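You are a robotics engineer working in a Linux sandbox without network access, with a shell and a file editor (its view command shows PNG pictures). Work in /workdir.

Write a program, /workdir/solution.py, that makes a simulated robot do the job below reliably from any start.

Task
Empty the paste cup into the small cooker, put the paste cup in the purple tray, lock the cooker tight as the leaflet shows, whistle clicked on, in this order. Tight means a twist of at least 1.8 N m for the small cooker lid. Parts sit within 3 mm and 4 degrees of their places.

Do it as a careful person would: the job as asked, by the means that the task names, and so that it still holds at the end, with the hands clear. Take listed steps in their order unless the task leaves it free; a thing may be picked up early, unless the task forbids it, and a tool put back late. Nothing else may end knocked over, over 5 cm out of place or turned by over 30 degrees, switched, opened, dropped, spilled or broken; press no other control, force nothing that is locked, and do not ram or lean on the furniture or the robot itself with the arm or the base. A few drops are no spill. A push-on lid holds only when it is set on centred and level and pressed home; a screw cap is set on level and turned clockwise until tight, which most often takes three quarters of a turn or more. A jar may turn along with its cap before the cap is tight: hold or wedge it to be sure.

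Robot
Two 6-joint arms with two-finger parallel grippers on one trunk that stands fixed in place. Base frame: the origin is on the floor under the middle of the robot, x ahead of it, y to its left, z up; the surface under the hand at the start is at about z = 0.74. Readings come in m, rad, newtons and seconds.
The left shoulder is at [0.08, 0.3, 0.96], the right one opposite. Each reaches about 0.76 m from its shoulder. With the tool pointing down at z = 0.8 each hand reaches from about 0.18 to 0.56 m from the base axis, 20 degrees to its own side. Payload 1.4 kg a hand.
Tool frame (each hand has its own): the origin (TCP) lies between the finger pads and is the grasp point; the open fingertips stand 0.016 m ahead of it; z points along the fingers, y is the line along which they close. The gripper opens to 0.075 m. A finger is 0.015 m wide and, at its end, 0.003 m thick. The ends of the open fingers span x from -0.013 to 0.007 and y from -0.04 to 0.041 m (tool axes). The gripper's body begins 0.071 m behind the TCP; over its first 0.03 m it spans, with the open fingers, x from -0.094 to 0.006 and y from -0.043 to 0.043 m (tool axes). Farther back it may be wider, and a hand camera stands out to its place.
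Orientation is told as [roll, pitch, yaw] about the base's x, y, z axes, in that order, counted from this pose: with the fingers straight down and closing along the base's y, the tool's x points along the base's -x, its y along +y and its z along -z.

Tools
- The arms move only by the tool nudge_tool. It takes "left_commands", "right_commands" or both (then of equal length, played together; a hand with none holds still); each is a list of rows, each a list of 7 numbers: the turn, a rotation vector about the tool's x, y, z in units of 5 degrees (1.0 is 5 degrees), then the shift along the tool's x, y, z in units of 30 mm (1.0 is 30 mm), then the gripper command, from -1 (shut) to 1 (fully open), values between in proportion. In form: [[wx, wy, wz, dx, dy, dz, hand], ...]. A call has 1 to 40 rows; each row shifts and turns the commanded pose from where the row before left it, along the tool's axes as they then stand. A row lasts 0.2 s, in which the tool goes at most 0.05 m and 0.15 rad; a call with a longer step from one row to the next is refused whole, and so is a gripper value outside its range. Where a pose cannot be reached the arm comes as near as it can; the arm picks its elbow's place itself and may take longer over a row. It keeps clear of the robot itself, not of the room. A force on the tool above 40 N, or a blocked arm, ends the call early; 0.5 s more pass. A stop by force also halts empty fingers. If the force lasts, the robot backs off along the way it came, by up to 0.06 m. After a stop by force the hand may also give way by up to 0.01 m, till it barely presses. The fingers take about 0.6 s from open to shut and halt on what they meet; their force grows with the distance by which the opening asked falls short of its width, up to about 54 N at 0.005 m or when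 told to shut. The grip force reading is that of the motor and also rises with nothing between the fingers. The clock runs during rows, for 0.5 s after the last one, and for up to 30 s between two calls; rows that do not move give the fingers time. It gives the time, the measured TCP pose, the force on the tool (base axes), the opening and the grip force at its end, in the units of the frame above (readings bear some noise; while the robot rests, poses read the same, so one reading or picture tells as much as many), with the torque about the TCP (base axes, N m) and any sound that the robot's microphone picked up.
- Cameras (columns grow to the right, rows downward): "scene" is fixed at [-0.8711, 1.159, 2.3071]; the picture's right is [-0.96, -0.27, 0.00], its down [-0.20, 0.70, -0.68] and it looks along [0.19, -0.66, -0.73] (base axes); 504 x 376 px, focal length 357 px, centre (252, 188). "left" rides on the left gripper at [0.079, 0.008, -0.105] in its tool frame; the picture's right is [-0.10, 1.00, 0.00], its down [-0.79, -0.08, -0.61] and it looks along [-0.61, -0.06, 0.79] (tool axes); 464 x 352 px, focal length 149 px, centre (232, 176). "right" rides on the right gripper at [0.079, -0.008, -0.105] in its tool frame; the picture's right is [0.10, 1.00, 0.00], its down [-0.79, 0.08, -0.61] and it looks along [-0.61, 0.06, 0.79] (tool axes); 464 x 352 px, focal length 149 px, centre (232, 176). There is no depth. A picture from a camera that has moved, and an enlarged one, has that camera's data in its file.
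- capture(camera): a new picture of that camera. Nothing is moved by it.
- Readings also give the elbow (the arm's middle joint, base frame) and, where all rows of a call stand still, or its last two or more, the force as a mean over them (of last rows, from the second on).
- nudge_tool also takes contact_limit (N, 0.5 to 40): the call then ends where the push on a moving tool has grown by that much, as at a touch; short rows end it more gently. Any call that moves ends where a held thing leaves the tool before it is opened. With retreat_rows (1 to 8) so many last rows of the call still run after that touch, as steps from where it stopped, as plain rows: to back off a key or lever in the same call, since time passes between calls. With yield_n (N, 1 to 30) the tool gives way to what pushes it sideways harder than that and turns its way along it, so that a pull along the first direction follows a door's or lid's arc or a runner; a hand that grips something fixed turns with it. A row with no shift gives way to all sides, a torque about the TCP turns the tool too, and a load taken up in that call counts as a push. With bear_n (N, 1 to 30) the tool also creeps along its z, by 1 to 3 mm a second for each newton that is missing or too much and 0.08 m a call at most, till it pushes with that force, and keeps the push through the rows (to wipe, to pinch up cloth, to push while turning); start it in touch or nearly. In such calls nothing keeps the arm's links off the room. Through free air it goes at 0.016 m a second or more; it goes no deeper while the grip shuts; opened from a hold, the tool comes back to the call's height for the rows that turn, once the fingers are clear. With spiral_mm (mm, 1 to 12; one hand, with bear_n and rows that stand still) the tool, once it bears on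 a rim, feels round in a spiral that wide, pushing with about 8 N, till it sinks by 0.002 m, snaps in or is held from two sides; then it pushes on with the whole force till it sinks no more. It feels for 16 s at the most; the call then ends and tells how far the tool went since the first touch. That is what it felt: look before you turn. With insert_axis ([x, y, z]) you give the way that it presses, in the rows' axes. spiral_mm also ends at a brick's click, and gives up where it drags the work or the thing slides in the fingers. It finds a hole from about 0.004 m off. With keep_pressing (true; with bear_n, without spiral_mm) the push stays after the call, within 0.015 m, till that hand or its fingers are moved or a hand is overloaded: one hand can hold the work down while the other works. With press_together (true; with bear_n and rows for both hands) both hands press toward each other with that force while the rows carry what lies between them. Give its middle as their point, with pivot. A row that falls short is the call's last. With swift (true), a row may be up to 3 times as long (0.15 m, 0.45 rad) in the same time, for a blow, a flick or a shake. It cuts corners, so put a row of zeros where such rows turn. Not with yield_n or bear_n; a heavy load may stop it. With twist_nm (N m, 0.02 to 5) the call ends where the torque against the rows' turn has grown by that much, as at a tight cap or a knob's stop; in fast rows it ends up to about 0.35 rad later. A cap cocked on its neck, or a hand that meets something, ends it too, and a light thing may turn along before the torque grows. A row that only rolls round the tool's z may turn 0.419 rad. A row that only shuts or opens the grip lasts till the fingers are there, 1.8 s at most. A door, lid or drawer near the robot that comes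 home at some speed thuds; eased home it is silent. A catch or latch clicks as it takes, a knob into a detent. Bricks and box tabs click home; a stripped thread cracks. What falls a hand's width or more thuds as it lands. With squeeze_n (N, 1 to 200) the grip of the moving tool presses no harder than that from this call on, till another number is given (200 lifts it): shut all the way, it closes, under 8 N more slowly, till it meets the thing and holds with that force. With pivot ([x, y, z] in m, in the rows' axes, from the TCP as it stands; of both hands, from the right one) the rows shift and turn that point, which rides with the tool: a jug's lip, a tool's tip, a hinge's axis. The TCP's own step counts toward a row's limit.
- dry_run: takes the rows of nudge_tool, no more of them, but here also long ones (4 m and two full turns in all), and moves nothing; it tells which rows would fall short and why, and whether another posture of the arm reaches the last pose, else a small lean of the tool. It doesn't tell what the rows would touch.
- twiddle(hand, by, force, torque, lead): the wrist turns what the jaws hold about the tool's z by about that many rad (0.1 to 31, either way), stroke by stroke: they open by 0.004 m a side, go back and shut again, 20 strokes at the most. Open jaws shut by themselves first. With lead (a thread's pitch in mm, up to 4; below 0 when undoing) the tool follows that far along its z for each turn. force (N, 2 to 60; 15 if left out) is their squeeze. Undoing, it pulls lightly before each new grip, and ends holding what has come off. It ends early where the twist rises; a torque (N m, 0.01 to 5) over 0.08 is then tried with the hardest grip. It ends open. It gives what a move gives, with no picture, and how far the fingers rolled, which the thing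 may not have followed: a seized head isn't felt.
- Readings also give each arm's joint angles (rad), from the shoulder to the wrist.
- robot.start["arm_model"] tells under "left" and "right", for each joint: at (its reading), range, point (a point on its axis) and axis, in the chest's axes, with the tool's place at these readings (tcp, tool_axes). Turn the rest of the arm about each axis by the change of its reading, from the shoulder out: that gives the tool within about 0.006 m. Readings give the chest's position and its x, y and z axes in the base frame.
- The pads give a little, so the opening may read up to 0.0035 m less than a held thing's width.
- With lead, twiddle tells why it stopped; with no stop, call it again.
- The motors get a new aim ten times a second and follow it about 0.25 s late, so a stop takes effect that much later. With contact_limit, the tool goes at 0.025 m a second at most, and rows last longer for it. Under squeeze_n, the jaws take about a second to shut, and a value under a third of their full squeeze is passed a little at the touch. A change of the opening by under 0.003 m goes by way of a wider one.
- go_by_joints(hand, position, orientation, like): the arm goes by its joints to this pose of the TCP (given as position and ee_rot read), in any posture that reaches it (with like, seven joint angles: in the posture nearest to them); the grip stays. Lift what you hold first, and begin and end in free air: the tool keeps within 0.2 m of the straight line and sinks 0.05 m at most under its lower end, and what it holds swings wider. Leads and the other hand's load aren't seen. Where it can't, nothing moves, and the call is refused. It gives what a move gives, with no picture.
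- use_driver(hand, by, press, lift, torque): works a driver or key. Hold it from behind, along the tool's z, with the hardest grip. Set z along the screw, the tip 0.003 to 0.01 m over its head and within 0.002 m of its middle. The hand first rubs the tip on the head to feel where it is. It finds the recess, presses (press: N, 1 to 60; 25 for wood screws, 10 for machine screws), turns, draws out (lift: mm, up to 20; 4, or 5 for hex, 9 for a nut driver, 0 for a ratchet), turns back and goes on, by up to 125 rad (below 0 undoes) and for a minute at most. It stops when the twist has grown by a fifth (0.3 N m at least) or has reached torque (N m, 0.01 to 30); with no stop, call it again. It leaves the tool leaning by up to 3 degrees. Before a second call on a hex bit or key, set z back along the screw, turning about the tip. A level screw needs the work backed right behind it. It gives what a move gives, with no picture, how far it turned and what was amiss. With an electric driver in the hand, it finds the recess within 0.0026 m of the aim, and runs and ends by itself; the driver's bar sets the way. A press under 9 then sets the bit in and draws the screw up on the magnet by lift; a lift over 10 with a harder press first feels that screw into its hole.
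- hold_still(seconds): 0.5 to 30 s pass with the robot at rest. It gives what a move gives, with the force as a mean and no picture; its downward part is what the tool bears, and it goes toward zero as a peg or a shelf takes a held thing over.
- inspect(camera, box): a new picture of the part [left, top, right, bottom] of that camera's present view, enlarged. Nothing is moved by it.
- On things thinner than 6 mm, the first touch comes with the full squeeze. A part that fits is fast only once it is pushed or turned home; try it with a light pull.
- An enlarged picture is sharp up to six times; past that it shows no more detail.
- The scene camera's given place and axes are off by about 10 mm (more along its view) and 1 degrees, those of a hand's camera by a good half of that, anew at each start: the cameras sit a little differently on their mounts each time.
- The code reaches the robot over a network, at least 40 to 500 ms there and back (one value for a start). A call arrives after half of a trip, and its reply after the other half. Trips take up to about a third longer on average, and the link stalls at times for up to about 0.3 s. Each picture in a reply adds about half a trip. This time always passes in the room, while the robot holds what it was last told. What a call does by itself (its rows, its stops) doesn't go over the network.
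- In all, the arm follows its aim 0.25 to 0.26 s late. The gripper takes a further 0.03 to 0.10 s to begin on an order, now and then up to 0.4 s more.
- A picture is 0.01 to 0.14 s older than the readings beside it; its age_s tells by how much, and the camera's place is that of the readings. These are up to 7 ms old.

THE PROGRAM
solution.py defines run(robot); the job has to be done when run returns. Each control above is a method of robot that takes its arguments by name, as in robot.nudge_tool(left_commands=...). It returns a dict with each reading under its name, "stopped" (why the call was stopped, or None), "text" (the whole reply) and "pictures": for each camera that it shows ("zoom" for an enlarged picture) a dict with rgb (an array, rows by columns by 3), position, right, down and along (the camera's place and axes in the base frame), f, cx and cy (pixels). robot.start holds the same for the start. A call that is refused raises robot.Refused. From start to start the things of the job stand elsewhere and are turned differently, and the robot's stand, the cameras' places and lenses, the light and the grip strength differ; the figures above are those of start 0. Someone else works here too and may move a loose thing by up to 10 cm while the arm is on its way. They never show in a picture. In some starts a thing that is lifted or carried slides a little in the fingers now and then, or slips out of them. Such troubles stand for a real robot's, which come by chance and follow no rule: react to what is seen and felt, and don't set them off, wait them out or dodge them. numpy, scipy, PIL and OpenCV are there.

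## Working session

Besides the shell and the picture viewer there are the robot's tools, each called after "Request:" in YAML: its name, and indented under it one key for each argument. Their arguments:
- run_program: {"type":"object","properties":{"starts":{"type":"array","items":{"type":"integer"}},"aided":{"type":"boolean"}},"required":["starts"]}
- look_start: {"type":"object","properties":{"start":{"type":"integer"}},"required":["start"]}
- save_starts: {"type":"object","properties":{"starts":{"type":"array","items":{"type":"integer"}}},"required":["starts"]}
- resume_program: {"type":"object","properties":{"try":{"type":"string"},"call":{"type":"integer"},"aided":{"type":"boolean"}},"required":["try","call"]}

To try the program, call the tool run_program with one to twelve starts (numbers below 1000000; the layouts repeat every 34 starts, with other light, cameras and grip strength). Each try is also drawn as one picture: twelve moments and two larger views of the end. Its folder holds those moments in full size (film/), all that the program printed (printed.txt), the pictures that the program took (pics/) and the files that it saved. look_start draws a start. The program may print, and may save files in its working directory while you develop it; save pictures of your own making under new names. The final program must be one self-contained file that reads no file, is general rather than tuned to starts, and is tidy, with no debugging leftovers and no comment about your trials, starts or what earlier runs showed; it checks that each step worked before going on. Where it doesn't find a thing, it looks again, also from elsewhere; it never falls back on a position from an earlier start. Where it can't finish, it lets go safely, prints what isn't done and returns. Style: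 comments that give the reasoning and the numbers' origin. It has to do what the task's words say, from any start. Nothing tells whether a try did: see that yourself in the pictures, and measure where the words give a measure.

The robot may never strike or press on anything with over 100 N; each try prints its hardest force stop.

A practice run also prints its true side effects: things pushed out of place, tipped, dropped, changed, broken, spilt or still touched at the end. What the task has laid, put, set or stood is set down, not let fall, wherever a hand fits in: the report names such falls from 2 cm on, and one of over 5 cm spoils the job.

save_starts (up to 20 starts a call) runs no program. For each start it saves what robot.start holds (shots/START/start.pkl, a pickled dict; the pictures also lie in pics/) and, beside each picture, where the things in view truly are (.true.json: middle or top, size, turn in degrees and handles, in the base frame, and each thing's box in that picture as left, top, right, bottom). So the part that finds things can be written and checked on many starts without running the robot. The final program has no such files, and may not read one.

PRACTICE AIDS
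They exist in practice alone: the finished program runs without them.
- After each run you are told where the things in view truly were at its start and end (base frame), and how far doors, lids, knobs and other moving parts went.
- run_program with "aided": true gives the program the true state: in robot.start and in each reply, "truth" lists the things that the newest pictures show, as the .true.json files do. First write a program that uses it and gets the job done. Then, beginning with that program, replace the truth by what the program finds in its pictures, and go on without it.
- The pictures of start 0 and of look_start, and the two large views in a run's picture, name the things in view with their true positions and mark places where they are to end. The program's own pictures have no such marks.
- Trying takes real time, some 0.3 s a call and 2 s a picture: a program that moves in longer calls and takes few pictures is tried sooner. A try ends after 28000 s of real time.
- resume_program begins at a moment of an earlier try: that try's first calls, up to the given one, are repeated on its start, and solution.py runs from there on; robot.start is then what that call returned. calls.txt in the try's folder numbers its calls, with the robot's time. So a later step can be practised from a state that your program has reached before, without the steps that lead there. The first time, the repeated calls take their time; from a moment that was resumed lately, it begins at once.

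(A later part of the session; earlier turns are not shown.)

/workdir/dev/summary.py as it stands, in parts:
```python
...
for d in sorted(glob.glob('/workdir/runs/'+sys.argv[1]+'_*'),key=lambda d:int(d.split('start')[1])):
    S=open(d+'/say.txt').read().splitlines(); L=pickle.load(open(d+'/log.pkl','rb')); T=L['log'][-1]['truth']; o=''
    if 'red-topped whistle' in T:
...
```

```bash
cd /workdir; cat src/60_hands.py
```

```text
# ------------------------------------------------------------ looking, handling

# Places of the left hand (x, y, z, tilt) from which its camera looks over the table; the right one's are mirrored.
LOOKOUTS = [(0.33, 0.3, 1.08, 20), (0.35, 0.1, 1.05, 18), (0.44, 0.42, 1.0, 12), (0.42, 0.2, 1.02, 12),
            (0.5, 0.15, 0.99, 32), (0.5, 0.45, 0.99, 32), (0.28, 0.45, 1.04, 5), (0.28, 0.1, 1.04, 5)]
HOVER = 0.012  # a thing is lined up this far above its first touch; the hand's height scatters by up to 6 mm
BEYOND = 0.004  # and it is lowered this much too far, so that it surely touches


def lookout(arm, x, y, z, tilt):
    return arm.solve(hand(x, y * arm.side, z, 0, tilt * DEG))


def gauge(tool, ahead, aside, up):
    """Turns a miss into multiples of what is allowed (mm): level along the hand, along its jaws, and upward."""
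    jaws = tool[:3, 1]
    return np.array([np.cross(jaws, [0, 0, 1]) / ahead, jaws / aside, [0, 0, 1 / up]]) * 1000


class Hands:
    """Looks, grasps and set-downs, each checked before the next begins."""

    def __init__(self, robot):
        self.motors = Motors(robot)
        self.world = World(self.motors)
        self.plan = Planner(self.world)
        self.arms = self.motors.arms
        self.first_pictures = []
        self.fall = None  # the point of the table over which a thing has left the hand

    def travel(self, arm, *postures):
        """Go to the first of some postures to which the way is direct, or failing that, to which there is any."""
        for detours, q in [(False, q) for q in postures] + [(True, q) for q in postures[:2]]:
            if abs(q - arm.q).max() < 1.5 * DEG:
                return
            path = self.plan.route(arm, q, detours)
            if path is not None:
                return self.motors.follow({arm: path}, 0.65 if self.world.held(arm) else 1.0)
        raise NoWay("no free way was found")

    def straight(self, arm, tool, pace=0.3):
        self.motors.follow({arm: self.plan.line(arm, tool)}, pace)

    def rise(self, arm, height, pace=0.3):
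        """Lift the hand straight up, as far toward a height as the arm can."""
        tools = shift(z=np.linspace(height, 0, 9)) @ arm.tool()
        self.straight(arm, tools[np.argmax(arm.slack(arm.solve(tools)) > min(DEG, arm.slack(arm.q) - 1e-6))], pace)

    def park(self, arm):
        try:
            self.travel(arm, self.plan.aside(arm))
        except NoWay:  # the arms may be crossed
            for each in (self.plan.other(arm), arm):
                self.travel(each, self.plan.aside(each))

    def make_way(self, arm, *postures):
        """Park the other arm if it is near this one's way through some postures."""
        other = self.plan.other(arm)
        way = np.vstack([np.linspace(a, b, 6)[1:] for a, b in zip((arm.q, *postures), postures)])
        if gap_between(self.plan.bulk(arm, way), self.plan.bulk(other, other.q)).min() < 0.06:
            self.park(other)

    def settle(self, arm, point, goal, allowed):
        """Bring a point of the tool to a place; `allowed` is a gauge for the miss.

        Friction leaves each joint about 0.25 degrees off. The wrist has the shortest lever, so it does
        the fine work, and the shoulder moves only for what the wrist cannot do.
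        """
        for _ in range(4):
            miss = allowed @ (goal - place(arm.tool(), point[None])[0])
            if abs(miss).max() < 1:
                return
            slopes = allowed @ arm.jacobian(arm.q, point)
            for joints in ([3, 4], [1, 3, 4]):
                change = np.zeros(6)
                change[joints] = np.linalg.lstsq(slopes[:, joints], miss, rcond=None)[0]
                if abs(miss - slopes @ change).max() < 0.8:
                    break
            self.motors.adjust(arm, np.clip(change, -2 * DEG, 2 * DEG) * (abs(change) > 0.1 * DEG))

    def see(self, arm, *things):
        """Measure things in one enlarged picture; gives those that were found."""
        picture = self.world.shoot(arm, self.world.frame(arm, things))
        return [thing for thing in things if self.world.find(picture, thing)]

    def scan(self, arm):
        """Measure all the loose things that a camera shows; gives those that were found."""
        world, picture = self.world, self.world.shoot(arm)
        if world.area is None:
            self.first_pictures.append(picture)
            world.place_leaflet(self.first_pictures[-4:])
        return [thing for thing in sorted(world.things, key=lambda thing: thing.parent is not None)
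                if thing.edges and not thing.hidden and not thing.holder() and world.find(picture, thing)]

    def overlook(self, points, distance):
        """Bring the nearest empty hand's camera to look down on some points, and give that arm."""
        free = [arm for arm in self.arms if not self.world.held(arm)]
        arm = min(free, key=lambda arm: length(arm.base - points.mean(0)))
        views = self.plan.viewpoints(arm, points, distance, 15 * DEG)
        self.make_way(arm, arm.q, *views[:1])
        self.travel(arm, *views)
        return arm

    def vantages(self):
        """Bring a camera to one place after another, first over and around where a thing fell; yields its arm."""
        offsets = [] if self.fall is None else [np.zeros(3), *ring(0.1, 0, 3) @ turn(2, self.world.random.uniform(0, 2))[:3, :3]]
        for offset in offsets:
            with contextlib.suppress(Trouble):
                yield self.overlook(self.fall + offset + ring(0.1, 0, 8), 0.27)
        for spot, arm in itertools.product(LOOKOUTS, self.arms[::-1]):
            if not self.world.held(arm):
                with contextlib.suppress(Trouble):
                    self.make_way(arm, lookout(arm, *spot))
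                    self.travel(arm, lookout(arm, *spot))
                    yield arm

    def search(self, needed):
        """Look over the table from one place after another until the needed things have been seen.

        The others may have been moved as well, so up to four looks are spent on them too.
        """
        unseen = {thing for thing in self.world.things
                  if thing.edges and not (thing.holder() or thing.hidden or thing.parent is self.world.lid)}
        for looks, arm in enumerate(self.vantages(), 1):
            unseen -= set(self.scan(arm))
            if not unseen or looks >= 4 and unseen.isdisjoint(needed):
                break
        if not unseen.isdisjoint(needed):
            raise Trouble("not found: " + ", ".join(thing.name for thing in needed if thing in unseen))
        self.fall = None

    def look_at(self, thing):
        """Measure a thing from close above, and give the arm that looked."""
        arm = self.overlook(place(thing.world(), thing.skin), 0.2 + 0.6 * thing.size)
        seen = thing in self.scan(arm)
        if thing.side and thing.parent is None:  # it takes an enlarged picture to tell how it stands or lies
            seen |= self.world.detect(self.world.shoot(arm, self.world.frame(arm, [thing])), thing)
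        if not seen:
            raise Trouble("the %s is not where it was" % thing.name)
        return arm

    def gripped(self, arm, thing):
        """The jaws show a thing's width to within the give of the pads, a sixth of it or 2.5 mm."""
        width = self.plan.holds[thing].width
        return abs(arm.width - width) < max(0.0025, width / 6)

    def check_grip(self, arm, thing):
        if arm.width < 0.002:
            raise Trouble("the %s has left the hand" % thing.name)

    def secure(self, arm, thing):
        """Look whether a thing is still held as it was taken. One that has slid by half a pad may fall at any time."""
        self.check_grip(arm, thing)
        seen = thing is self.world.lid or self.see(arm, thing)  # a hand sees its lid at too flat an angle
        return seen and self.gripped(arm, thing) and length(origin(invert(thing.pose)) - thing.taken) < 0.008

    def unmoved(self, thing, before):
        step = difference(before, thing.world())
        return length(step[3:]) < 0.02 and length(step[:3]) < 10 * DEG

    def grasp_pose(self, thing, tool):
        """A grasp in the base frame, raised if the fingertips would dig into the table or clamp the pot's rim."""
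        pose = thing.world() @ tool
        floor = origin(self.world.pot.world())[2] + POT_TOP + 0.001 if thing.parent is self.world.pot else self.world.floor(pose)
        half = self.plan.holds[thing].opening / 2
        tips = place(pose, np.array(list(itertools.product((0.0056, -0.0044), (-half, half), [0.016]))))
        return shift(z=max(0, floor - tips[:, 2].min())) @ pose

    def pick(self, arm, thing, tool):
        """Grasp a thing with the tool at a pose in its frame, and lift it. The hand stays empty if it has moved or slid."""
        world, hold, before = self.world, self.plan.holds[thing], thing.world()
        high = arm.solve(shift(z=np.array([0.11, 0.09, 0.075, RISE[-1], 0.15])) @ before @ tool)
        room = self.plan.clearance(arm, high, hold.opening)
        high = high[np.argmax((arm.slack(high) > 0.9 * SLACK) & (room > 0.4 * ROOM))]
        self.make_way(arm, high, arm.solve(before @ tool))
        arm.opening = hold.opening
        self.travel(arm, high)
        # From high up the thing shows whole; the second look, close by, leaves little way to err on.
        for height in (place(before, thing.skin)[:, 2].max() - origin(before @ tool)[2] + 0.03, 0):
            if thing not in (self.scan(arm) if height else self.see(arm, thing)):
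                raise Trouble("the %s is not where it was" % thing.name)
            if not self.unmoved(thing, before):
                return self.rise(arm, 0.04 * (not height))
            thing.handled = thing.handled or not height
            self.straight(arm, shift(z=height) @ self.grasp_pose(thing, tool))
        pose = self.grasp_pose(thing, tool)
        if length(origin(arm.tool() - pose)) > 0.012:  # friction alone leaves it up to 9 mm off
            raise Trouble("something is in the way of the hand")
        self.settle(arm, np.zeros(3), origin(pose), gauge(pose, *hold.allowed))
        self.motors.jaws(arm, 0.0)
        if not self.gripped(arm, thing):
            raise Trouble("the grasp has missed the %s" % thing.name)
        # Shutting centres the thing between the pads; otherwise it stays as it stood.
        grip = invert(arm.tool()) @ thing.world()
        grip = shift(y=-(grip @ tool)[1, 3]) @ grip
        world.put(thing, arm.tool() @ grip, slip(1.8, 1, firm=0.6), arm)
        thing.taken = origin(invert(grip))
        self.bear(thing)
        world.loosen((arm, "joints"), 0.2 * abs(arm.sag(arm.q)))  # the links bend a little too, which no motor reads
        self.rise(arm, RISE[-1], 0.25)
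        if not self.secure(arm, thing):
            self.free_hands()

    def watch(self, arm, points, postures):
        """Go to the first of some postures, and post the other hand to see some points meanwhile. Gives that arm."""
        self.make_way(arm, *postures)
        self.travel(arm, postures[0])
        other = self.plan.other(arm)
        views = self.plan.viewpoints(other, points, 0.27, 42 * DEG, np.vstack(self.plan.bulk(arm, postures)))
        with contextlib.suppress(NoWay):  # it may see enough from where it is
            self.travel(other, *views)
        return other

    def aim(self, arm, thing, goal):
        """The best of a goal's poses for a thing as it is now held, relative to the goal's support."""
        yaws = turn(2, self.plan.holds[thing].yaws)
        score, tools = self.plan.access(arm, thing, goal, (yaws @ invert(thing.pose))[None])
        if not np.isfinite(score).any():
            return None
        best = score[:, 0].argmax()
        return goal.poses[best] @ tools[best, 0] @ thing.pose

    def carry(self, thing, make_goal):
        """Carry a held thing high over its goal and make sure that this is still there. Gives goal, seat and watcher."""
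        arm = thing.holder()
        for _ in range(3):
            goal = make_goal()
            seat = self.aim(arm, thing, goal)
            if seat is None:
                raise Trouble("the %s cannot be brought to its place as it is held" % thing.name)
            before = goal.frame() @ seat
            points = place(before, thing.skin)
            if goal.support:
                points = np.vstack([points, place(goal.frame(), goal.support.skin)])
            postures = arm.solve(shift(z=np.array([RISE[-1] - 0.01, 0])) @ before @ invert(thing.pose))
            watcher = self.watch(arm, points, postures)
            if goal.support not in [None, *self.scan(watcher)] and goal.support not in self.scan(arm):
                raise Trouble("the %s is not where it was" % goal.support.name)
            after = goal.frame() @ seat
            free = goal.entry is not None or self.plan.room_at(thing, after[None]) > 0.005
            if free and length(origin(after - before)) < 0.02:
                return goal, seat, watcher
        raise Trouble("the place for the %s keeps changing" % thing.name)

    def lower(self, thing, goal, seat, watcher):
        """Line a held thing up over its seat by sight, and lower it until it touches."""
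        arm, exact, before = thing.holder(), goal.entry is not None, goal.frame() @ seat
        eyes = [watcher] if thing is self.world.lid else [watcher, arm]
        for looks in range(5 if exact else 1):
            self.check_grip(arm, thing)
            if looks:
                seen = {each for eye in eyes for each in self.see(eye, goal.support, thing)}
                if thing not in seen or length(origin(goal.frame() @ seat - before)) > 0.02:
                    raise Trouble("the %s could not be lined up" % thing.name)
            else:
                for eye in eyes[-1:] if exact else eyes:
                    self.see(eye, thing)
            # The thing hovers on the arc along which the shoulder will lower it.
            point = origin(thing.pose)
            q = arm.solve(shift(z=goal.entry or 0.0) @ goal.frame() @ seat @ invert(thing.pose))
            arc = arm.jacobian(q, point)[:, 1]
            hover = arm.tool(q + SHOULDER * HOVER / arc[2])
            # It may miss that arc by 0.8 mm, a step of the sticky wrist, and be 7 mm off along it.
            allowed = np.array([[1, 0, -arc[0] / arc[2]], [0, 1, -arc[1] / arc[2]], [0, 0, 0.12]]) / 0.0008
            miss = abs(allowed @ origin(hover @ thing.pose - thing.world())).max()
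            askew = length(difference(arm.tool(), hover)[:3]) > 2 * DEG
            if looks and miss < 1.15 + 0.15 * looks and not askew:
                break
            if miss > 6 or askew or not looks:
                self.straight(arm, hover, 0.25)
            if exact:
                self.settle(arm, point, origin(hover @ thing.pose), allowed)
        self.motors.sink(arm, point, origin(thing.world() - goal.frame() @ seat)[2] + BEYOND)

    def bear(self, thing):
        """Take up a held thing's weight with the next move."""
        thing.holder().force, thing.holder().point = thing.weight * UP, place(thing.pose, thing.centre)[0]

    def press(self, thing, force):
        """Hand a held thing's weight over to its seat and press it down with some force more."""
        self.motors.exert(thing.holder(), -force * UP, origin(thing.pose))

    def release(self, thing, support=None, opening=None):
        """Let go of a thing that stands, and draw the hand away upward."""
        world, arm, pose = self.world, thing.holder(), thing.world()
        if support is None and lean(pose) > 45 * DEG:
            world.put(thing, shift(z=world.floor(pose) - place(pose, thing.skin)[:, 2].min()) @ pose, spread(5, 8, 5, 2))
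        elif support is None:
            world.put(thing, upright(*origin(pose)[:2], world.floor(pose), heading(pose)), spread(0.3, 3, 4, 0.5))
        elif thing is world.lid:
            world.couple(pose, heading(invert(support.world()) @ pose))
        else:
            world.put(thing, pose, spread(2, 2, 2, 2), support)
        arm.force = np.zeros(3)
        self.motors.jaws(arm, opening or self.plan.holds[thing].opening)
        self.rise(arm, RISE[-1], 0.4)

    def set_down(self, thing, make_goal):
        """Set a held thing down on the table or in the tray."""
        self.lower(thing, *self.carry(thing, make_goal))
        self.press(thing, 0.3)
        self.release(thing)

    def free_hands(self, keep=None):
        for thing in self.world.things:
            if thing.holder() and thing is not keep:
                self.set_down(thing, lambda: self.plan.free_places(thing))

    def fetch(self, thing, make_goal):
        """Get a thing into a hand that can bring it to a goal, setting it down for a new grasp if need be."""
        self.free_hands(keep=thing)
        for _ in range(5):
            if thing.holder():
                if self.aim(thing.holder(), thing, make_goal()) is not None:
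                    return
                stopover = self.plan.stopover(thing, make_goal())
                self.set_down(thing, lambda: stopover)
                self.look_at(thing)
            score, arm, tool = self.plan.transfer(thing, make_goal())
            if not np.isfinite(score):
                score, arm, tool = self.plan.transfer(thing, self.plan.stopover(thing, make_goal()))
            if not np.isfinite(score):
                raise Trouble("no grasp leads on with the %s" % thing.name)
            self.pick(arm, thing, tool)
        raise Trouble("the %s could not be fetched" % thing.name)

    def recover(self, needed, again):
        """After a trouble: note what is still held, draw both hands back, and look for the things needed next.

        If there is trouble `again` in the same step, the grasp may be to blame, so what is held is put down.
        """
        for arm in self.arms:
            thing = self.world.held(arm)
            if thing and arm.width > 0.002:
                self.bear(thing)
            else:
                if thing:  # there is no telling how far it has rolled
                    self.fall = np.r_[origin(thing.world())[:2], TABLE]
                    thing.pose = thing.parent = thing = None
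                arm.force = np.zeros(3)
                if arm.opening == 0 and arm.width > 0.002:
                    self.motors.jaws(arm, min(arm.width + 0.02, OPEN))
            if self.plan.clearance(arm, arm.q, arm.width, thing, thing and thing.pose) < TRANSIT:
                self.rise(arm, 0.06)
        for arm in sorted(self.arms, key=lambda arm: self.world.held(arm) is not None):
            self.park(arm)
            if not self.world.held(arm) and arm.opening < OPEN:  # shut fingers hide the middle of the picture
                self.motors.jaws(arm, OPEN)
        self.search(needed)
        if again:
            self.free_hands()
        for thing in needed:
            if thing.handled and thing.parent is None:
                self.look_at(thing)
```

```bash
cd /workdir; cat src/70_job.py; cat dev/rec.py dev/h_trace.py
```

```text
# ----------------------------------------------------------------------- job

class Job(Hands):
    """The steps in the order of the task and of the leaflet. Each may be called again after a trouble."""

    def survey(self):
        world = self.world
        things = [thing for thing in world.things if thing.edges]
        if world.tray.pose is None:
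            for arm in self.arms:
                any(world.calibrate(arm) for _ in range(2))
            self.motors.follow({arm: np.linspace(arm.q, lookout(arm, *LOOKOUTS[0]), 20) for arm in self.arms})
        self.search(things)
        world.place_leaflet(self.first_pictures[-4:])  # again, now that the things have calibrated the arms
        posts = upright(*origin(world.gasket.world())[:2], TABLE, heading(world.tray.world()) + 45 * DEG)
        world.put(world.posts, posts, np.zeros(6), world.tray)
        feet = np.vstack([place(thing.world(), thing.skin[(thing.skin[:, 2] == 0) & (
            (length(thing.skin) < 0.1) | (thing is world.tray))]) for thing in things])[:, :2]
        world.area = feet.min(0) + 0.02, feet.max(0) - 0.02

    def aim_cup(self):
        """Hold the cup over the pot, tipped by 30 degrees, well short of running. Gives the poses for the whole pour."""
        cup, pot = self.world.cup, self.world.pot
        arm = cup.holder()
        score, poses = self.plan.pour(arm, cup.pose)
        if not np.isfinite(score):
            self.free_hands()
            raise Trouble("the cup cannot be tipped over the pot as it is held")
        before, path = pot.world(), arm.solve(pot.world() @ poses @ invert(cup.pose))
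        watcher = self.watch(arm, place(before, pot.skin), path[[0, 3, 7, -1]])
        self.motors.follow({arm: path[:4]}, 0.5)
        secure = self.secure(arm, cup)
        if not secure or pot not in self.scan(watcher) or not self.unmoved(pot, before):
            self.motors.follow({arm: path[3::-1]}, 0.5)
            if secure:
                raise Trouble("the pot is not where it was")
            self.free_hands()
            raise Trouble("the cup has slid in the fingers")
        return poses

    def empty_cup(self):
        cup, pot = self.world.cup, self.world.pot
        cup.full = True
        for _ in range(3):
            if not cup.holder():
                if lean(cup.world()) > 45 * DEG:
                    raise Trouble("the cup has fallen over with the paste in it")
                score, arm, tool = self.plan.transfer(cup, self.plan.tray_places(), pour=True)
                if not np.isfinite(score):
                    raise Trouble("no grasp of the cup allows pouring")
                self.pick(arm, cup, tool)
        if not cup.holder():
            raise Trouble("the cup keeps moving")
        arm, poses = cup.holder(), self.aim_cup()
        path = arm.solve(pot.world() @ poses @ invert(cup.pose))
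        self.motors.follow({arm: path[4:]}, 0.28)
        # The paste is thick: it gets time, and a light shake for what clings.
        self.motors.send({arm: [arm.command]}, rest=20)
        self.motors.follow({arm: path[[-2, -1, -2, -1]]}, 0.8)
        self.motors.send({arm: [arm.command]}, rest=15)
        cup.full, cup.weight = False, 0.6
        self.bear(cup)
        cup.spots = [(STEEL, points, weight) for _, points, weight in cup.spots]
        self.motors.follow({arm: path[::-1]}, 0.6)
        self.see(arm, cup)

    def cup_in_tray(self):
        cup = self.world.cup
        return self.world.floor(cup.world()) > TABLE and lean(cup.world()) < 10 * DEG

    def stow_cup(self):
        world, cup = self.world, self.world.cup
        self.fetch(cup, self.plan.tray_places)
        self.set_down(cup, self.plan.tray_places)
        arm = self.look_at(cup)
        if not self.cup_in_tray():
            raise Trouble("the cup does not stand in the tray")
        # From above, paste colours the whole inside of the cup; a drop on the lip hardly counts.
        inside = [(YELLOW, np.vstack([ring(radius, 0.072, 12) for radius in (0.007, 0.014, 0.02)]), 1)]
        if world.shoot(arm, world.frame(arm, [cup])).spot_score(invert(arm.camera()) @ cup.world(), inside) > 0.15:
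            raise Trouble("there is still paste in the cup", redo=self.empty_cup)

    def seated(self, thing, support, height, play, tilt=3.0):
        """Whether a thing sits within its play of a support's axis, within 4 mm of a height, and level to some degrees."""
        pose = invert(support.world()) @ thing.world()
        return length(origin(pose)[:2]) < play and abs(pose[2, 3] - height) < 0.004 and lean(pose) < tilt * DEG

    def seat_gasket(self):
        gasket, pot = self.world.gasket, self.world.pot
        # The outer finger comes to rest on the rim or just inside it, with the gasket in its recess or at the top of it.
        goal = Goal(pot, shift(z=POT_TOP)[None], entry=0.0)
        self.fetch(gasket, lambda: goal)
        arm, (_, seat, watcher) = gasket.holder(), self.carry(gasket, lambda: goal)
        self.lower(gasket, goal, seat, watcher)
        if not self.seated(gasket, pot, POT_TOP - 0.0005, 0.0025):
            raise Trouble("the gasket has strayed on the way down")
        self.release(gasket, pot, opening=0.013)  # any wider, and that finger would shove the pot
        pot.spots[0] = (GLOSS, *pot.spots[0][1:])  # the rim now looks black as well as grey
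        seen = any(gasket in self.see(eye, gasket, pot) for eye in (watcher, arm))
        if not seen or not self.seated(gasket, pot, GASKET_SEAT, 0.003):
            raise Trouble("the gasket does not lie in its seat")

    def level_lid(self, watcher, tilt):
        """Press the lowered lid level, twice if need be. Gives whether it is then seated to within a tilt."""
        lid, pot, arm = self.world.lid, self.world.pot, self.world.lid.holder()
        self.see(watcher, lid, pot)
        for _ in range(2):
            now = invert(pot.world()) @ lid.world()
            level = pot.world() @ upright(*origin(now)[:2], LID_SEAT, heading(now))
            arm.force, arm.point = -3 * UP, origin(lid.pose)
            self.motors.follow({arm: self.plan.line(arm, level @ invert(lid.pose))}, 0.15, touch=True)
            self.check_grip(arm, lid)
            if lid in self.see(watcher, lid, pot) and self.seated(lid, pot, LID_SEAT, 0.005, tilt):
                return True
        return False

    def set_lid(self):
        gasket, lid, pot = self.world.gasket, self.world.lid, self.world.pot
        if pot.parent is lid:
            return
        # The far side goes in first. Weight on the handle tips a loose lid, which then cocks with that side on the rim.
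        seat = upright(0, 0, LID_SEAT, LOCK_TURN) @ shift(-0.08) @ turn(1, -1.5 * DEG) @ shift(0.08)
        goal = Goal(pot, seat[None], entry=0.008)
        self.fetch(lid, lambda: goal)
        gasket.hidden = pot.hidden = False
        arm, (_, seat, watcher) = lid.holder(), self.carry(lid, lambda: goal)
        if not self.seated(gasket, pot, GASKET_SEAT, 0.004):
            raise Trouble("the gasket has left its seat", redo=self.seat_gasket)
        gasket.hidden = True
        # The handle makes it topple if it is let go askew. Seated, it is seen level to 0.6 degrees; cocked, it leans by 2.
        for tilt in (0.9, 1.0, 1.2, 1.4):
            self.lower(lid, goal, seat, watcher)
            if self.level_lid(watcher, tilt):
                break
            self.bear(lid)
            self.rise(arm, 0.02)
        else:
            raise Trouble("the lid does not go into its seat")
        # The first 10 degrees take little twist and bring the lugs under the rim; then it must not be lifted again.
        arc = pot.world() @ turn(2, np.linspace(0, -10, 11) * DEG) @ invert(pot.world())
        try:
            self.motors.follow({arm: arm.solve(arc @ arm.tool())}, 0.15, touch=True)
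        finally:
            self.release(lid, pot)
        self.see(watcher, lid, pot)

    def lock_angle(self):
        return -heading(self.world.pot.pose)

    def squeeze(self, roles, poses):
        """Push the lid's handle on in short steps until it stands. Gives the handles' angles and the twist felt."""
        pot, radius = self.world.pot.world(), roles[0][2]
        angles, push, twist, stops = np.array([0, self.lock_angle()]), 0.4, 0.0, 0
        while push < 1.6 * TWIST and stops < 3:
            # Both hands push along one line, so that the cooker does not slide.
            across, goal = (pot @ turn(2, angles.mean()))[:3, 1], angles[1] - LOCK_STEP
            for arm, way, *_ in roles:
                arm.force, arm.point = way * push / radius * across, PUSH_POINT
            try:
                self.motors.follow({arm: self.plan.line(arm, tool) for arm, tool in poses(0, goal).items()}, 0.15, True)
            except Trouble:  # the robot may take a stiff spot for a blocked arm
                stops += 1
            x, y, z = np.transpose([place(invert(pot) @ arm.tool(), PUSH_POINT[None])[0] for arm, *_ in roles])
            before, now = angles, np.arctan2(y + [0.014, -0.014], x)
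            if now[1] - now[0] < -8 * DEG or abs(z - [PUSH_HEIGHT[1], PUSH_HEIGHT[-1]]).max() > 0.013:
                break  # a hand has slipped off, or there is no stop
            # Friction makes the hand that holds read low, so the smaller reading is a lower bound.
            felt = min(abs(arm.wrench[2] + np.cross(origin(arm.tool() - pot), arm.wrench[3:])[2]) for arm in self.arms)
            angles, twist = now, max(twist, felt)
            headway = np.diff(before - now)[0] / LOCK_STEP
            if felt > TWIST and headway < 0.4:
                break
            push += 0.05 + 0.35 * np.clip(1 - headway, 0, 1)
        for arm in self.arms:
            arm.force = np.zeros(3)
        return angles, twist

    def tighten(self):
        """One hand's shut fingers stop the pot's handle while the other's push the lid's handle onto it."""
        world, plan, lid, pot = self.world, self.plan, self.world.lid, self.world.pot
        roles = plan.pushers(pot.world())
        if roles is None:
            raise Trouble("the handles are out of reach")

        def poses(pot_angle, lid_angle):
            return {arm: plan.push_poses(pot.world(), way, pot_angle if way > 0 else lid_angle, *pose)
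                    for arm, way, *pose in roles}

        for arm, *_ in roles:
            q = arm.solve(shift(z=0.05) @ poses(-8 * DEG, self.lock_angle() + 8 * DEG)[arm])
            if arm is roles[0][0]:
                self.make_way(arm, q)
            arm.opening = 0.0
            self.travel(arm, q)
        beside = poses(-5 * DEG, self.lock_angle() + 5 * DEG)
        self.motors.follow({arm: plan.line(arm, tool) for arm, tool in beside.items()}, 0.3)
        for arm, tool in beside.items():
            if length(origin(arm.tool() - tool)) > 0.015:
                raise Trouble("something is in the way beside the handles")
            self.settle(arm, PUSH_POINT, place(tool, PUSH_POINT[None])[0], gauge(tool, 6, 4, 2))
        touching = poses(0, self.lock_angle())
        self.motors.follow({arm: plan.line(arm, tool) for arm, tool in touching.items()}, 0.15, touch=True)
        angles, twist = self.squeeze(roles, poses)
        apart = poses(angles[0] - 6 * DEG, angles[1] + 6 * DEG)
        if twist > 1.0:  # else the hands may have pushed nothing but air
            world.couple(pot.world() @ turn(2, angles[1]), max(angles[1] - angles[0], 0))
        self.motors.send({arm: np.linspace(arm.command, arm.aim(arm.solve(tool)), 8) for arm, tool in apart.items()})
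        for arm in self.arms:
            self.rise(arm, 0.07, 0.4)
        self.look_at(lid)
        if self.lock_angle() < 6 * DEG and twist < 1.0:
            world.put(pot, pot.world(), spread(0.2, 3, 3, 0.3))
            pot.hidden = True
            raise Trouble("the lid turns freely", redo=self.set_lid)
        if self.lock_angle() > 6 * DEG or twist < TWIST:
            raise Trouble("the lid is not tight")

    def press_whistle(self):
        """Press the whistle onto the pin, at one spot after another until it is heard to snap."""
        whistle, lid = self.world.whistle, self.world.lid
        # At first it is only lowered half way onto the pin, so that it presses little if it misses.
        goal = Goal(lid, shift(z=PIN_TOP - 0.005)[None], entry=0.005)
        self.fetch(whistle, lambda: goal)
        _, seat, watcher = self.carry(whistle, lambda: goal)
        self.motors.heard = ""
        # It finds the pin from 2.8 mm off. The hand's camera tells distances worst, so these are tried first.
        aside = (seat @ invert(whistle.pose))[:3, 1]
        for offset in ((0, 0), (4, 0), (-4, 0), (2, 3), (-2, -3), (2, -3), (-2, 3), (8, 0), (-8, 0)):
            way = np.dot(offset, [np.cross(aside, UP), aside]) / 1000
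            self.lower(whistle, goal, shift(*way[:2]) @ seat, watcher)
            for force in (1, 3, 5, 8):
                self.press(whistle, force)
                if "snap" in self.motors.heard:
                    self.press(whistle, 0)
                    return self.release(whistle, lid)
            self.bear(whistle)
            self.rise(whistle.holder(), 0.012)
        raise Trouble("the whistle has not clicked on")

    def click_whistle(self):
        whistle, lid = self.world.whistle, self.world.lid
        if whistle.parent is not lid:
            self.press_whistle()
        self.world.put(whistle, lid.world() @ shift(z=WHISTLE_SEAT), spread(1, 0, 1, 2), lid)
        self.look_at(whistle)

    def check_cup(self):
        """The hands, and others, have worked beside the cup since it was put away."""
        if not self.world.cup.holder():
            self.look_at(self.world.cup)
        if self.world.cup.holder() or not self.cup_in_tray():
            self.stow_cup()

    def withdraw(self):
        with contextlib.suppress(Trouble):
            self.free_hands()
        for arm in self.arms:
            self.park(arm)
            thing = self.world.held(arm)
            if thing:  # no proper place was found for it, so it is lowered to the table where it is parked
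                self.rise(arm, TABLE - place(thing.world(), thing.skin)[:, 2].min())
                self.release(thing)

    def work(self, steps):
        """Carry out steps of (method, things needed, words) in order. Gives the words for those not done."""
        methods, index, fresh = [step[0] for step in steps], 0, True
        troubles = dict.fromkeys(methods, 0)
        while index < len(steps) and max(troubles.values()) < 6:
            method, needed, _ = steps[index]
            try:
                if not fresh:
                    self.recover(needed, again=troubles[method] % 3 == 2)
                method()
                index, fresh = index + 1, True
            except Trouble as trouble:
                print("Trouble: %s." % trouble)
                troubles[method] += 1
                index, fresh = methods.index(trouble.redo or method), False
        return [words for _, _, words in steps[index:]]


def run(robot):
    job = Job(robot)
    tray, pot, lid, cup, gasket, whistle, *_ = job.world.things
    undone = job.work([
        (job.survey, [], "find the things"),
        (job.empty_cup, [cup, pot], "empty the paste cup into the cooker"),
        (job.stow_cup, [cup, tray], "put the cup in the tray"),
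        (job.seat_gasket, [gasket, pot], "lay the gasket in the rim"),
        (job.set_lid, [lid, pot], "set the lid on"),
        (job.tighten, [lid], "turn the lid tight"),
        (job.click_whistle, [whistle, lid], "click the whistle on"),
        (job.check_cup, [cup, tray], "see that the cup still stands in the tray")])
    undone += job.work([(job.withdraw, [], "clear the hands")])
    print("Not done: %s." % "; ".join(undone) if undone else "All steps are done.")
# ---- dev harness
import pickle, time as _time
np.set_printoptions(precision=4, suppress=True, linewidth=200)
def say(*a):
    with open('say.txt', 'a') as f: print(*a, file=f)
class Rec:
    def __init__(s, robot):
        s.robot = robot; s.start = robot.start; s.Refused = robot.Refused; s.n = 0; s.t = {}; s.log = []; s.moves = []; s.last = robot.start; s.truth = {o['name']: o for o in robot.start.get('truth', [])}; s.fresh = []; s.old = {}
    def __getattr__(s, k):
        def f(**kw):
            s.n += 1; t0 = _time.time(); r = s.old.pop(s.n, None) or getattr(s.robot, k)(**kw); s.t[k] = s.t.get(k, 0) + _time.time() - t0
            for l in r['text'].splitlines():
                if r.get('stopped') or any(w in l for w in ('short', 'reach', 'heard', 'clear')): say('    TEXT', l[:200]) if ':' not in l[:30] or any(w in l for w in ('short', 'reach', 'heard', 'clear', 'stop')) else 0
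            if 'left_position' in r: s.last = r; s.moves.append((s.n, {a: b for a, b in r.items() if a not in ('pictures', 'truth')}))
            if r.get('truth'): s.truth.update({o['name']: o for o in r['truth']}); s.fresh = [o['name'] for o in r['truth']]
            if k in ('capture', 'inspect'):
                s.log.append(dict(n=s.n, h=kw['camera'], box=kw.get('box'), cam=list(r['pictures'].values())[0], r={a: b for a, b in s.last.items() if a not in ('pictures', 'text', 'truth')}, truth=dict(s.truth), fresh=s.fresh))
            return r
        return f
    def replay(s, d, last):
        L = pickle.load(open('/workdir/runs/%s/log.pkl' % d, 'rb'))
        s.old = {n: dict(dict(text=''), **m) for n, m in L['moves'] if n <= last}
        s.old.update({e['n']: dict(text='', pictures={'x': e['cam']}, truth=[e['truth'][k] for k in e['fresh']]) for e in L['log'] if e['n'] <= last})
    def save(s): pickle.dump(dict(start={k: v for k, v in s.start.items() if k != 'pictures'}, log=s.log, moves=s.moves), open('log.pkl', 'wb'))
# ---- dev: trace
import traceback, json as _json
NAMES={'tray':'purple tray','lid':'small cooker lid','pot':'small cooker','cup':'paste cup','gasket':'gasket','whistle':'red-topped whistle','leaflet':'leaflet'}
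def true_pose(truth,name):
    o=truth.get(NAMES.get(name))
    if o is None or name=='leaflet': return None
    a=o['yaw']*DEG; off={'pot':0.054,'lid':0.0625}.get(name,0); x,y=o['centre'][0]-off*np.cos(a),o['centre'][1]-off*np.sin(a)
    return upright(x,y,o['foot_top_z'][0],a if name in('pot','lid','tray') else 0)
def fm(v,k=1e3,n=1): return '('+','.join(('%.'+str(n)+'f')%(x*k) for x in np.ravel(v))+')'
def nm(a): return a.name if hasattr(a,'name') else ('goal:'+nm(a.support) if isinstance(a,Goal) else ('%.3g'%a if isinstance(a,float) else (a if isinstance(a,str) else '')))
R=None; J=None; DEPTH=[0]; PICS=True
def stamp(): return '%3d %5.1f '%(R.n,R.last['time_s'])+' '*DEPTH[0]
def traced(cls,name,after=None,pre=True):
    f=getattr(cls,name)
    def g(self,*a,**k):
        if pre: say(stamp()+name,*[nm(x) for x in a])
        DEPTH[0]+=1
        try: r=f(self,*a,**k)
        except Trouble as t:
            if not getattr(t,'said',0): t.said=1; say(stamp()+'TROUBLE',t)
            raise
        finally: DEPTH[0]-=1
        if after:
            o=after(self,r,*a,**k)
            if o: say(stamp()+o)
        return r
    setattr(cls,name,g)
def dots(im,px,col,s,r=1.0):
    for u,v in px:
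        if abs(u)<3000 and abs(v)<3000: cv2.circle(im,(int(round((u*s-.5)*16)),int(round((v*s-.5)*16))),int(r*16),col,-1,cv2.LINE_AA,4)
def a_find(W,ok,pic,t):
    if not PICS: return ('+' if ok else 'MISS')+' %s %s'%(pic.arm.name[0],t.name)+('' if t.pose is None else ' s%.2f'%W.visible(pic,t,t.world())[1]) if not ok and t.pose is not None and W.visible(pic,t,t.world())[1]>.1 else None
    e=R.log[-1]
    if 'im' not in e.keys():
        im=cv2.resize(e['cam']['rgb'],None,fx=2,fy=2,interpolation=cv2.INTER_CUBIC); m=cv2.resize(np.isinf(pic.free).astype(np.uint8),None,fx=2,fy=2,interpolation=cv2.INTER_NEAREST)
        im[cv2.morphologyEx(m,cv2.MORPH_GRADIENT,np.ones((2,2)))>0]=(0,255,255); 
        for x in R.log: x.pop('im',None)
        e['im']=im
    share=0
    if t.pose is not None:
        rows,share=W.visible(pic,t,t.world())
        if len(rows): dots(e['im'],pic.project(invert(pic.arm.camera())@t.world(),rows[:,:3])[0],(0,255,0) if ok else (255,0,0),2)
    cv2.imwrite('v%03d.jpg'%e['n'],e['im'][...,::-1],[1,88])
    if not ok and share<.3 and e['box'] is None: return
    T=true_pose(R.truth,t.name) if NAMES[t.name] in R.fresh else None; o=''
    if t.pose is not None:
        P=t.world(); o=' at'+fm(origin(P),1,4)+('y%.1f'%(heading(P)/DEG) if t.turns else '')+' l%.1f'%(lean(P)/DEG)
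        tr=R.truth.get(NAMES[t.name],{})
        if T is not None and tr.get('tilt',0)>3: o+=' tilt%d mid'%tr['tilt']+fm(place(P,(t.skin.min(0)+t.skin.max(0))[None]/2)[0]-tr['centre'])
        elif T is not None: o+=' err'+fm(origin(P)-origin(T))+('y%.1f'%(((heading(P)-heading(T))/DEG+90)%180-90) if t.turns else '')
    n=getattr(W,'note',None); W.note=None
    return '%s %s %s s%.1f%s %s'%('+' if ok else 'MISS',pic.arm.name[0],t.name,share,o,'' if n is None else ' '.join('%.2f/%.2f'%x for x in n[0])+' !%d'%n[1])
def a_settle(H,r,arm,point,goal,allowed): return 'settled '+fm(allowed@(place(arm.tool(),point[None])[0]-goal),1)
def a_straight(H,r,arm,tool,*a,**k): return 'straight %s to%s miss%s rot%s'%(arm.name[0],fm(origin(tool),1,3),fm(origin(arm.tool())-origin(tool)),fm(difference(tool,arm.tool())[:3],1/DEG))
def a_travel(H,r,arm,*qs): return 'travel %s %s t%d miss%s'%(arm.name[0],fm(origin(arm.tool()),1,3),np.arccos(-arm.tool()[2,2])/DEG,fm(min((arm.q-q for q in qs),key=length),1/DEG))
def rel(arm):
    W=J.world; t=W.held(arm)
    if t is None: return ''
    b=W.lid if t is W.whistle else W.pot; P=t.world(); d=origin(P)-origin(b.world())
    return ' %s rel%s l%.1f'%(t.name,fm(d),lean(P)/DEG)+(' y%.1f'%(heading(invert(b.world())@P)/DEG) if t.turns else '') if length(d[:2])<.03 else ' z%.4f'%P[2,3]
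traced(World,'detect',lambda W,ok,pic,t:'detect %s %s '%(t.name,ok)+' '.join('%.2f,%.2f,%d'%x for x in getattr(W,'scores',[]) if isinstance(x,tuple))[:100]+(' l%.0f'%(lean(t.world())/DEG) if ok else '') if t.handled else None,False)
traced(World,'find',a_find,False); traced(Hands,'settle',a_settle,False); traced(Hands,'straight',a_straight,False); traced(Hands,'travel',a_travel,False)
traced(Motors,'adjust',lambda M,r,arm,c:'adjust'+fm(c,1/DEG,2)+rel(arm),False)
traced(Motors,'jaws',lambda M,r,arm,o:'jaws %s %.0f -> %.1f'%(arm.name[0],o*1e3,arm.width*1e3)+rel(arm),False)
traced(Motors,'exert',lambda M,r,arm,l,p:'lean %.1f%s F%s %s'%(l[2],rel(arm),fm(arm.wrench[3:],1),M.heard),False)
traced(Motors,'sink',lambda M,r,arm,p,d:'sink %.1f%s F%s lead%s %s'%(d*1e3,rel(arm),fm(arm.wrench[3:],1),fm(arm.lead(),1/DEG),M.heard),False)
def a_follow(M,r,paths,*a,**k):
    if all(length(a.force[:2])>0 for a in M.arms):
        P=J.world.pot.world(); return 'push %.1fN '%length(M.arms[0].force)+' '.join('%s tip%s tw%.2f F%s'%(a.name[0],fm(place(invert(P)@a.tool(),PUSH_POINT[None]),1e3,0),a.wrench[2]+np.cross(origin(a.tool())-origin(P),a.wrench[3:])[2],fm(a.wrench[3:],1,0)) for a in M.arms)
traced(Motors,'follow',a_follow,False)
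traced(Job,'squeeze',lambda J,r,*a:'SQUEEZED %s twist %.2f'%(fm(r[0],1/DEG),r[1]),False)
def a_seated(H,r,t,s,h,*a):
    P=invert(s.world())@t.world(); return 'SEATED %s %s %s up %.1f tilt %.1f yaw %.1f'%(r,t.name,fm(origin(P)[:2]),(P[2,3]-h)*1e3,lean(P)/DEG,heading(P)/DEG)
traced(Job,'seated',a_seated,False)
traced(Hands,'secure',lambda H,r,a,t:None if r else 'INSECURE %s %s w%.1f'%(t.name,fm(origin(invert(t.pose))-t.taken),a.width*1e3),False)
for n in 'search look_at pick carry lower release set_down recover'.split(): traced(Hands,n)
for n in 'survey empty_cup stow_cup seat_gasket set_lid tighten click_whistle check_cup'.split(): traced(Job,n)
_init=Job.__init__
def _job(self,robot):
    global J; J=self; _init(self,robot)
Job.__init__=_job
#CUT
# state is saved at each step's start; RESUME = (run dir, call) goes on from there
RESUME=None
ARM=('q','foot','play','reading','offset','mount','command','lag','bias','force','point','opening','width','travel','wrench','snags')
def dump(step):
    W=J.world; pickle.dump(dict(step=step,start=R.start0,arms=[{k:getattr(a,k) for k in ARM} for a in J.arms],cov=W.cov,area=W.area,truth=R.truth,rng=W.random,fall=J.fall,
        things=[(t.pose,getattr(t.parent,'name',None),t.hidden,t.weight,t.spots,t.handled,t.full) for t in W.things],fallen=[t.fallen for t in W.things],taken=[t.taken for t in W.things]),open('state%03d.pkl'%R.n,'wb'))
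_work=Job.work
def work(self,steps):
    global RESUME
    if RESUME:
        S=RESUME; RESUME=None; W=self.world; W.cov,W.area=S['cov'],S['area']; by={x.name:x for x in (*W.things,*self.arms)}
        W.random=S.get('rng',W.random); self.fall=S.get('fall')
        for t,f in zip(W.things,S.get('fallen',[])): t.fallen=f
        for t,f in zip(W.things,S.get('taken',[])): t.taken=f
        for a,d in zip(self.arms,S['arms']): a.__dict__.update(d)
        for t,(t.pose,p,t.hidden,t.weight,t.spots,t.handled,t.full) in zip(W.things,S['things']): t.parent=by.get(p)
        steps=steps[[s[0].__name__ for s in steps].index(S['step']):]
    return _work(self,steps)
Job.work=work
LIMIT=4; _recover=Hands.recover
def recover(self,needed,again):
    global LIMIT; LIMIT-=1
    if LIMIT<0: raise SystemExit('too many troubles')
    for a in self.arms:
        t=self.world.held(a)
        if t and a.width<.002: say(stamp()+'LOST',t.name,fm(origin(t.world()),1,3))
    return _recover(self,needed,again)
Hands.recover=recover
def saving(name):
    f=getattr(Job,name)
    def g(self): dump(name); return f(self)
    g.__name__=name; setattr(Job,name,g)
for n in 'survey empty_cup stow_cup seat_gasket set_lid tighten click_whistle check_cup'.split(): saving(n)
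_run=run
def run(robot):
    global R,RESUME; R=Rec(robot); t0=_time.time(); R.start0=robot.start
    if RESUME:
        R.replay(RESUME[0],RESUME[-1]); R.n=RESUME[1]; RESUME=pickle.load(open('/workdir/runs/%s/state%03d.pkl'%RESUME[:2],'rb')); R.start=R.start0=RESUME['start']; R.truth=RESUME['truth']; R.last=R.start
    try: _run(R)
    except SystemExit: say('ABORTED')
    except BaseException: say(traceback.format_exc()); raise
    finally:
        for x in R.log: x.pop('im',None)
        R.save(); say('real %.0f s, %d calls, %d pictures'%(_time.time()-t0,R.n,len(R.log)),{k:round(v) for k,v in R.t.items()},'cpu %.0f'%_time.process_time())
```

```bash
cd /workdir; grep -H "LOST" runs/*/say.txt | sed 's/runs\///; s/\/say.txt//' | cut -c1-120; cat dev/x.py | head -60; cat dev/summary.py; cat tools/ed.py
```

```text
031_start10:164 382.4 LOST lid (0.522,-0.036,0.910)
031_start4: 29  88.6 LOST cup (0.506,-0.084,0.871)
031_start5: 81 197.3 LOST lid (0.539,-0.614,0.820)
031_start5:102 256.9 LOST lid (0.544,-0.616,0.820)
038_start15: 19  47.1 LOST cup (0.428,-0.161,0.745)
038_start15: 70 205.1 LOST gasket (0.471,0.306,0.813)
038_start15:121 340.1 LOST lid (0.557,-0.033,0.838)
038_start16: 54 155.6 LOST gasket (0.502,0.107,0.800)
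038_start16:217 525.3 LOST whistle (0.562,-0.056,0.901)
041_start15: 60 170.1 LOST gasket (0.470,0.304,0.817)
041_start27: 93 233.8 LOST lid (0.592,-0.289,0.950)
RESUME=('038_start10',65,65)
def tl():
    t=R.truth['small cooker lid']; p=R.truth['small cooker']; u=lambda o,k:np.array(o['centre'][:2])-k*np.array([np.cos(np.radians(o['yaw'])),np.sin(np.radians(o['yaw']))])
    W=J.world; P=invert(W.pot.world())@W.lid.world(); P=turn(2,-heading(P))@P
    return 'TRUE z%.3f t%d f%.3f pitch %.1f y%d d%s | est pitch %.1f roll %.1f %s'%(t['centre'][2],t['tilt'],t['foot_top_z'][0],(t['centre'][2]-.0248-t['foot_top_z'][0])/.1515/DEG,(t['yaw']-p['yaw'])%360,fm(u(t,.0625)-u(p,.054)),-P[2,0]/DEG,P[2,1]/DEG,fm(origin(P)))
def set_lid(self):
        gasket, lid, pot = self.world.gasket, self.world.lid, self.world.pot
        goal = Goal(pot, upright(0, 0, LID_SEAT, LOCK_TURN)[None], entry=0.008)
        self.fetch(lid, lambda: goal)
        gasket.hidden = pot.hidden = False
        arm, (_, seat, watcher) = lid.holder(), self.carry(lid, lambda: goal)
        gasket.hidden = True
        def look(w):
            self.see(watcher, lid, pot); say('XX %-9s'%w,tl(),fm(arm.wrench[:3],1,2),fm(arm.wrench[3:],1,1),'w%.1f g%.1f t%.1f'%(arm.width*1e3,R.last[arm.name+'_grip_force'],R.last['time_s']))
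            self.check_grip(arm,lid)
        def squeeze(n):
            r=R.nudge_tool(**{arm.name+'_commands':[[0,0,0,0,0,0,-1]]*4},squeeze_n=n); self.motors.take(r)
            if r['stopped']: say('XX stopped',r['text'][:300])
        def level(force):
            now=invert(pot.world())@lid.world()
            flat=pot.world()@upright(*origin(now)[:2],LID_SEAT,heading(now))
            arm.force,arm.point=-force*UP,origin(lid.pose)
            self.motors.follow({arm:self.plan.line(arm,flat@invert(lid.pose))},0.15,True)
        def low(bias,roll):
            self.lower(lid, goal, upright(0,0,LID_SEAT,LOCK_TURN)@shift(-.08)@turn(1,-bias*DEG)@shift(.08)@turn(0,roll*DEG), watcher); look('sunk')
        def up(): self.bear(lid); self.rise(arm,.02)
        for bias,roll,f in ((2.5,0,2),(1.0,0,3),(1.5,1.5,3),(1.5,-1.5,5)):
            low(bias,roll)
            level(f); look('level %d'%f)
            level(f); look('level %d'%f)
            up()
        for bias,roll in ((2.5,0),(1.5,1.5),(1.5,-1.5)):
            low(bias,roll)
            for q in (10,4,2,1) if not roll else (2,):
                squeeze(q); look('sq %d'%q)
            self.press(lid,0); look('press 0')
            squeeze(1); look('sq 1')
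            squeeze(200); look('sq 200')
            up()
        raise SystemExit
Job.set_lid=set_lid
import pickle, numpy as np, glob, re, sys
for d in sorted(glob.glob('/workdir/runs/'+sys.argv[1]+'_*'),key=lambda d:int(d.split('start')[1])):
    S=open(d+'/say.txt').read().splitlines(); L=pickle.load(open(d+'/log.pkl','rb')); T=L['log'][-1]['truth']; o=''
    if 'red-topped whistle' in T:
        w,l=T['red-topped whistle'],T['small cooker lid']; a=np.radians(l['yaw'])
        o='whistle z%.3f off%.1f t%d'%(w['centre'][2],np.hypot(*(np.array(w['centre'][:2])-l['centre'][:2]+.0625*np.array([np.cos(a),np.sin(a)])))*1e3,w['tilt'])
    lid=' '.join(('T' if 'True' in l else 'F')+l.split('tilt ')[1].split()[0] for l in S if re.search('SEATED \w+ lid',l))
    sq=' '.join(l.split('SQUEEZED ')[1] for l in S if 'SQUEEZED' in l)
    print(d.split('_')[-1],o,'| lid',lid,'|',sq,'| whistle lowers',sum('lower whistle goal:lid' in l for l in S),'| picks',''.join(l.split()[4][0] for l in S if ' pick ' in l),'|',sum('INSECURE' in l for l in S),'insec |',S[-1].split(' {')[0],S[-1].split('}')[-1])
s=path=None
def edit(p):
    global s,path
    import glob
    path=glob.glob('/workdir/src/%s*'%p)[0] if '/' not in p else p; s=open(path).read()
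def sub(a,b,n=1):
    global s
    assert s.count(a)==n,(s.count(a),a); s=s.replace(a,b); open(path,'w').write(s)
def between(a,b,new):
    global s
    assert s.count(a)==1,(s.count(a),a)
    i=s.index(a); j=s.index(b,i) if b else len(s); s=s[:i]+new+s[j:]; open(path,'w').write(s)
```

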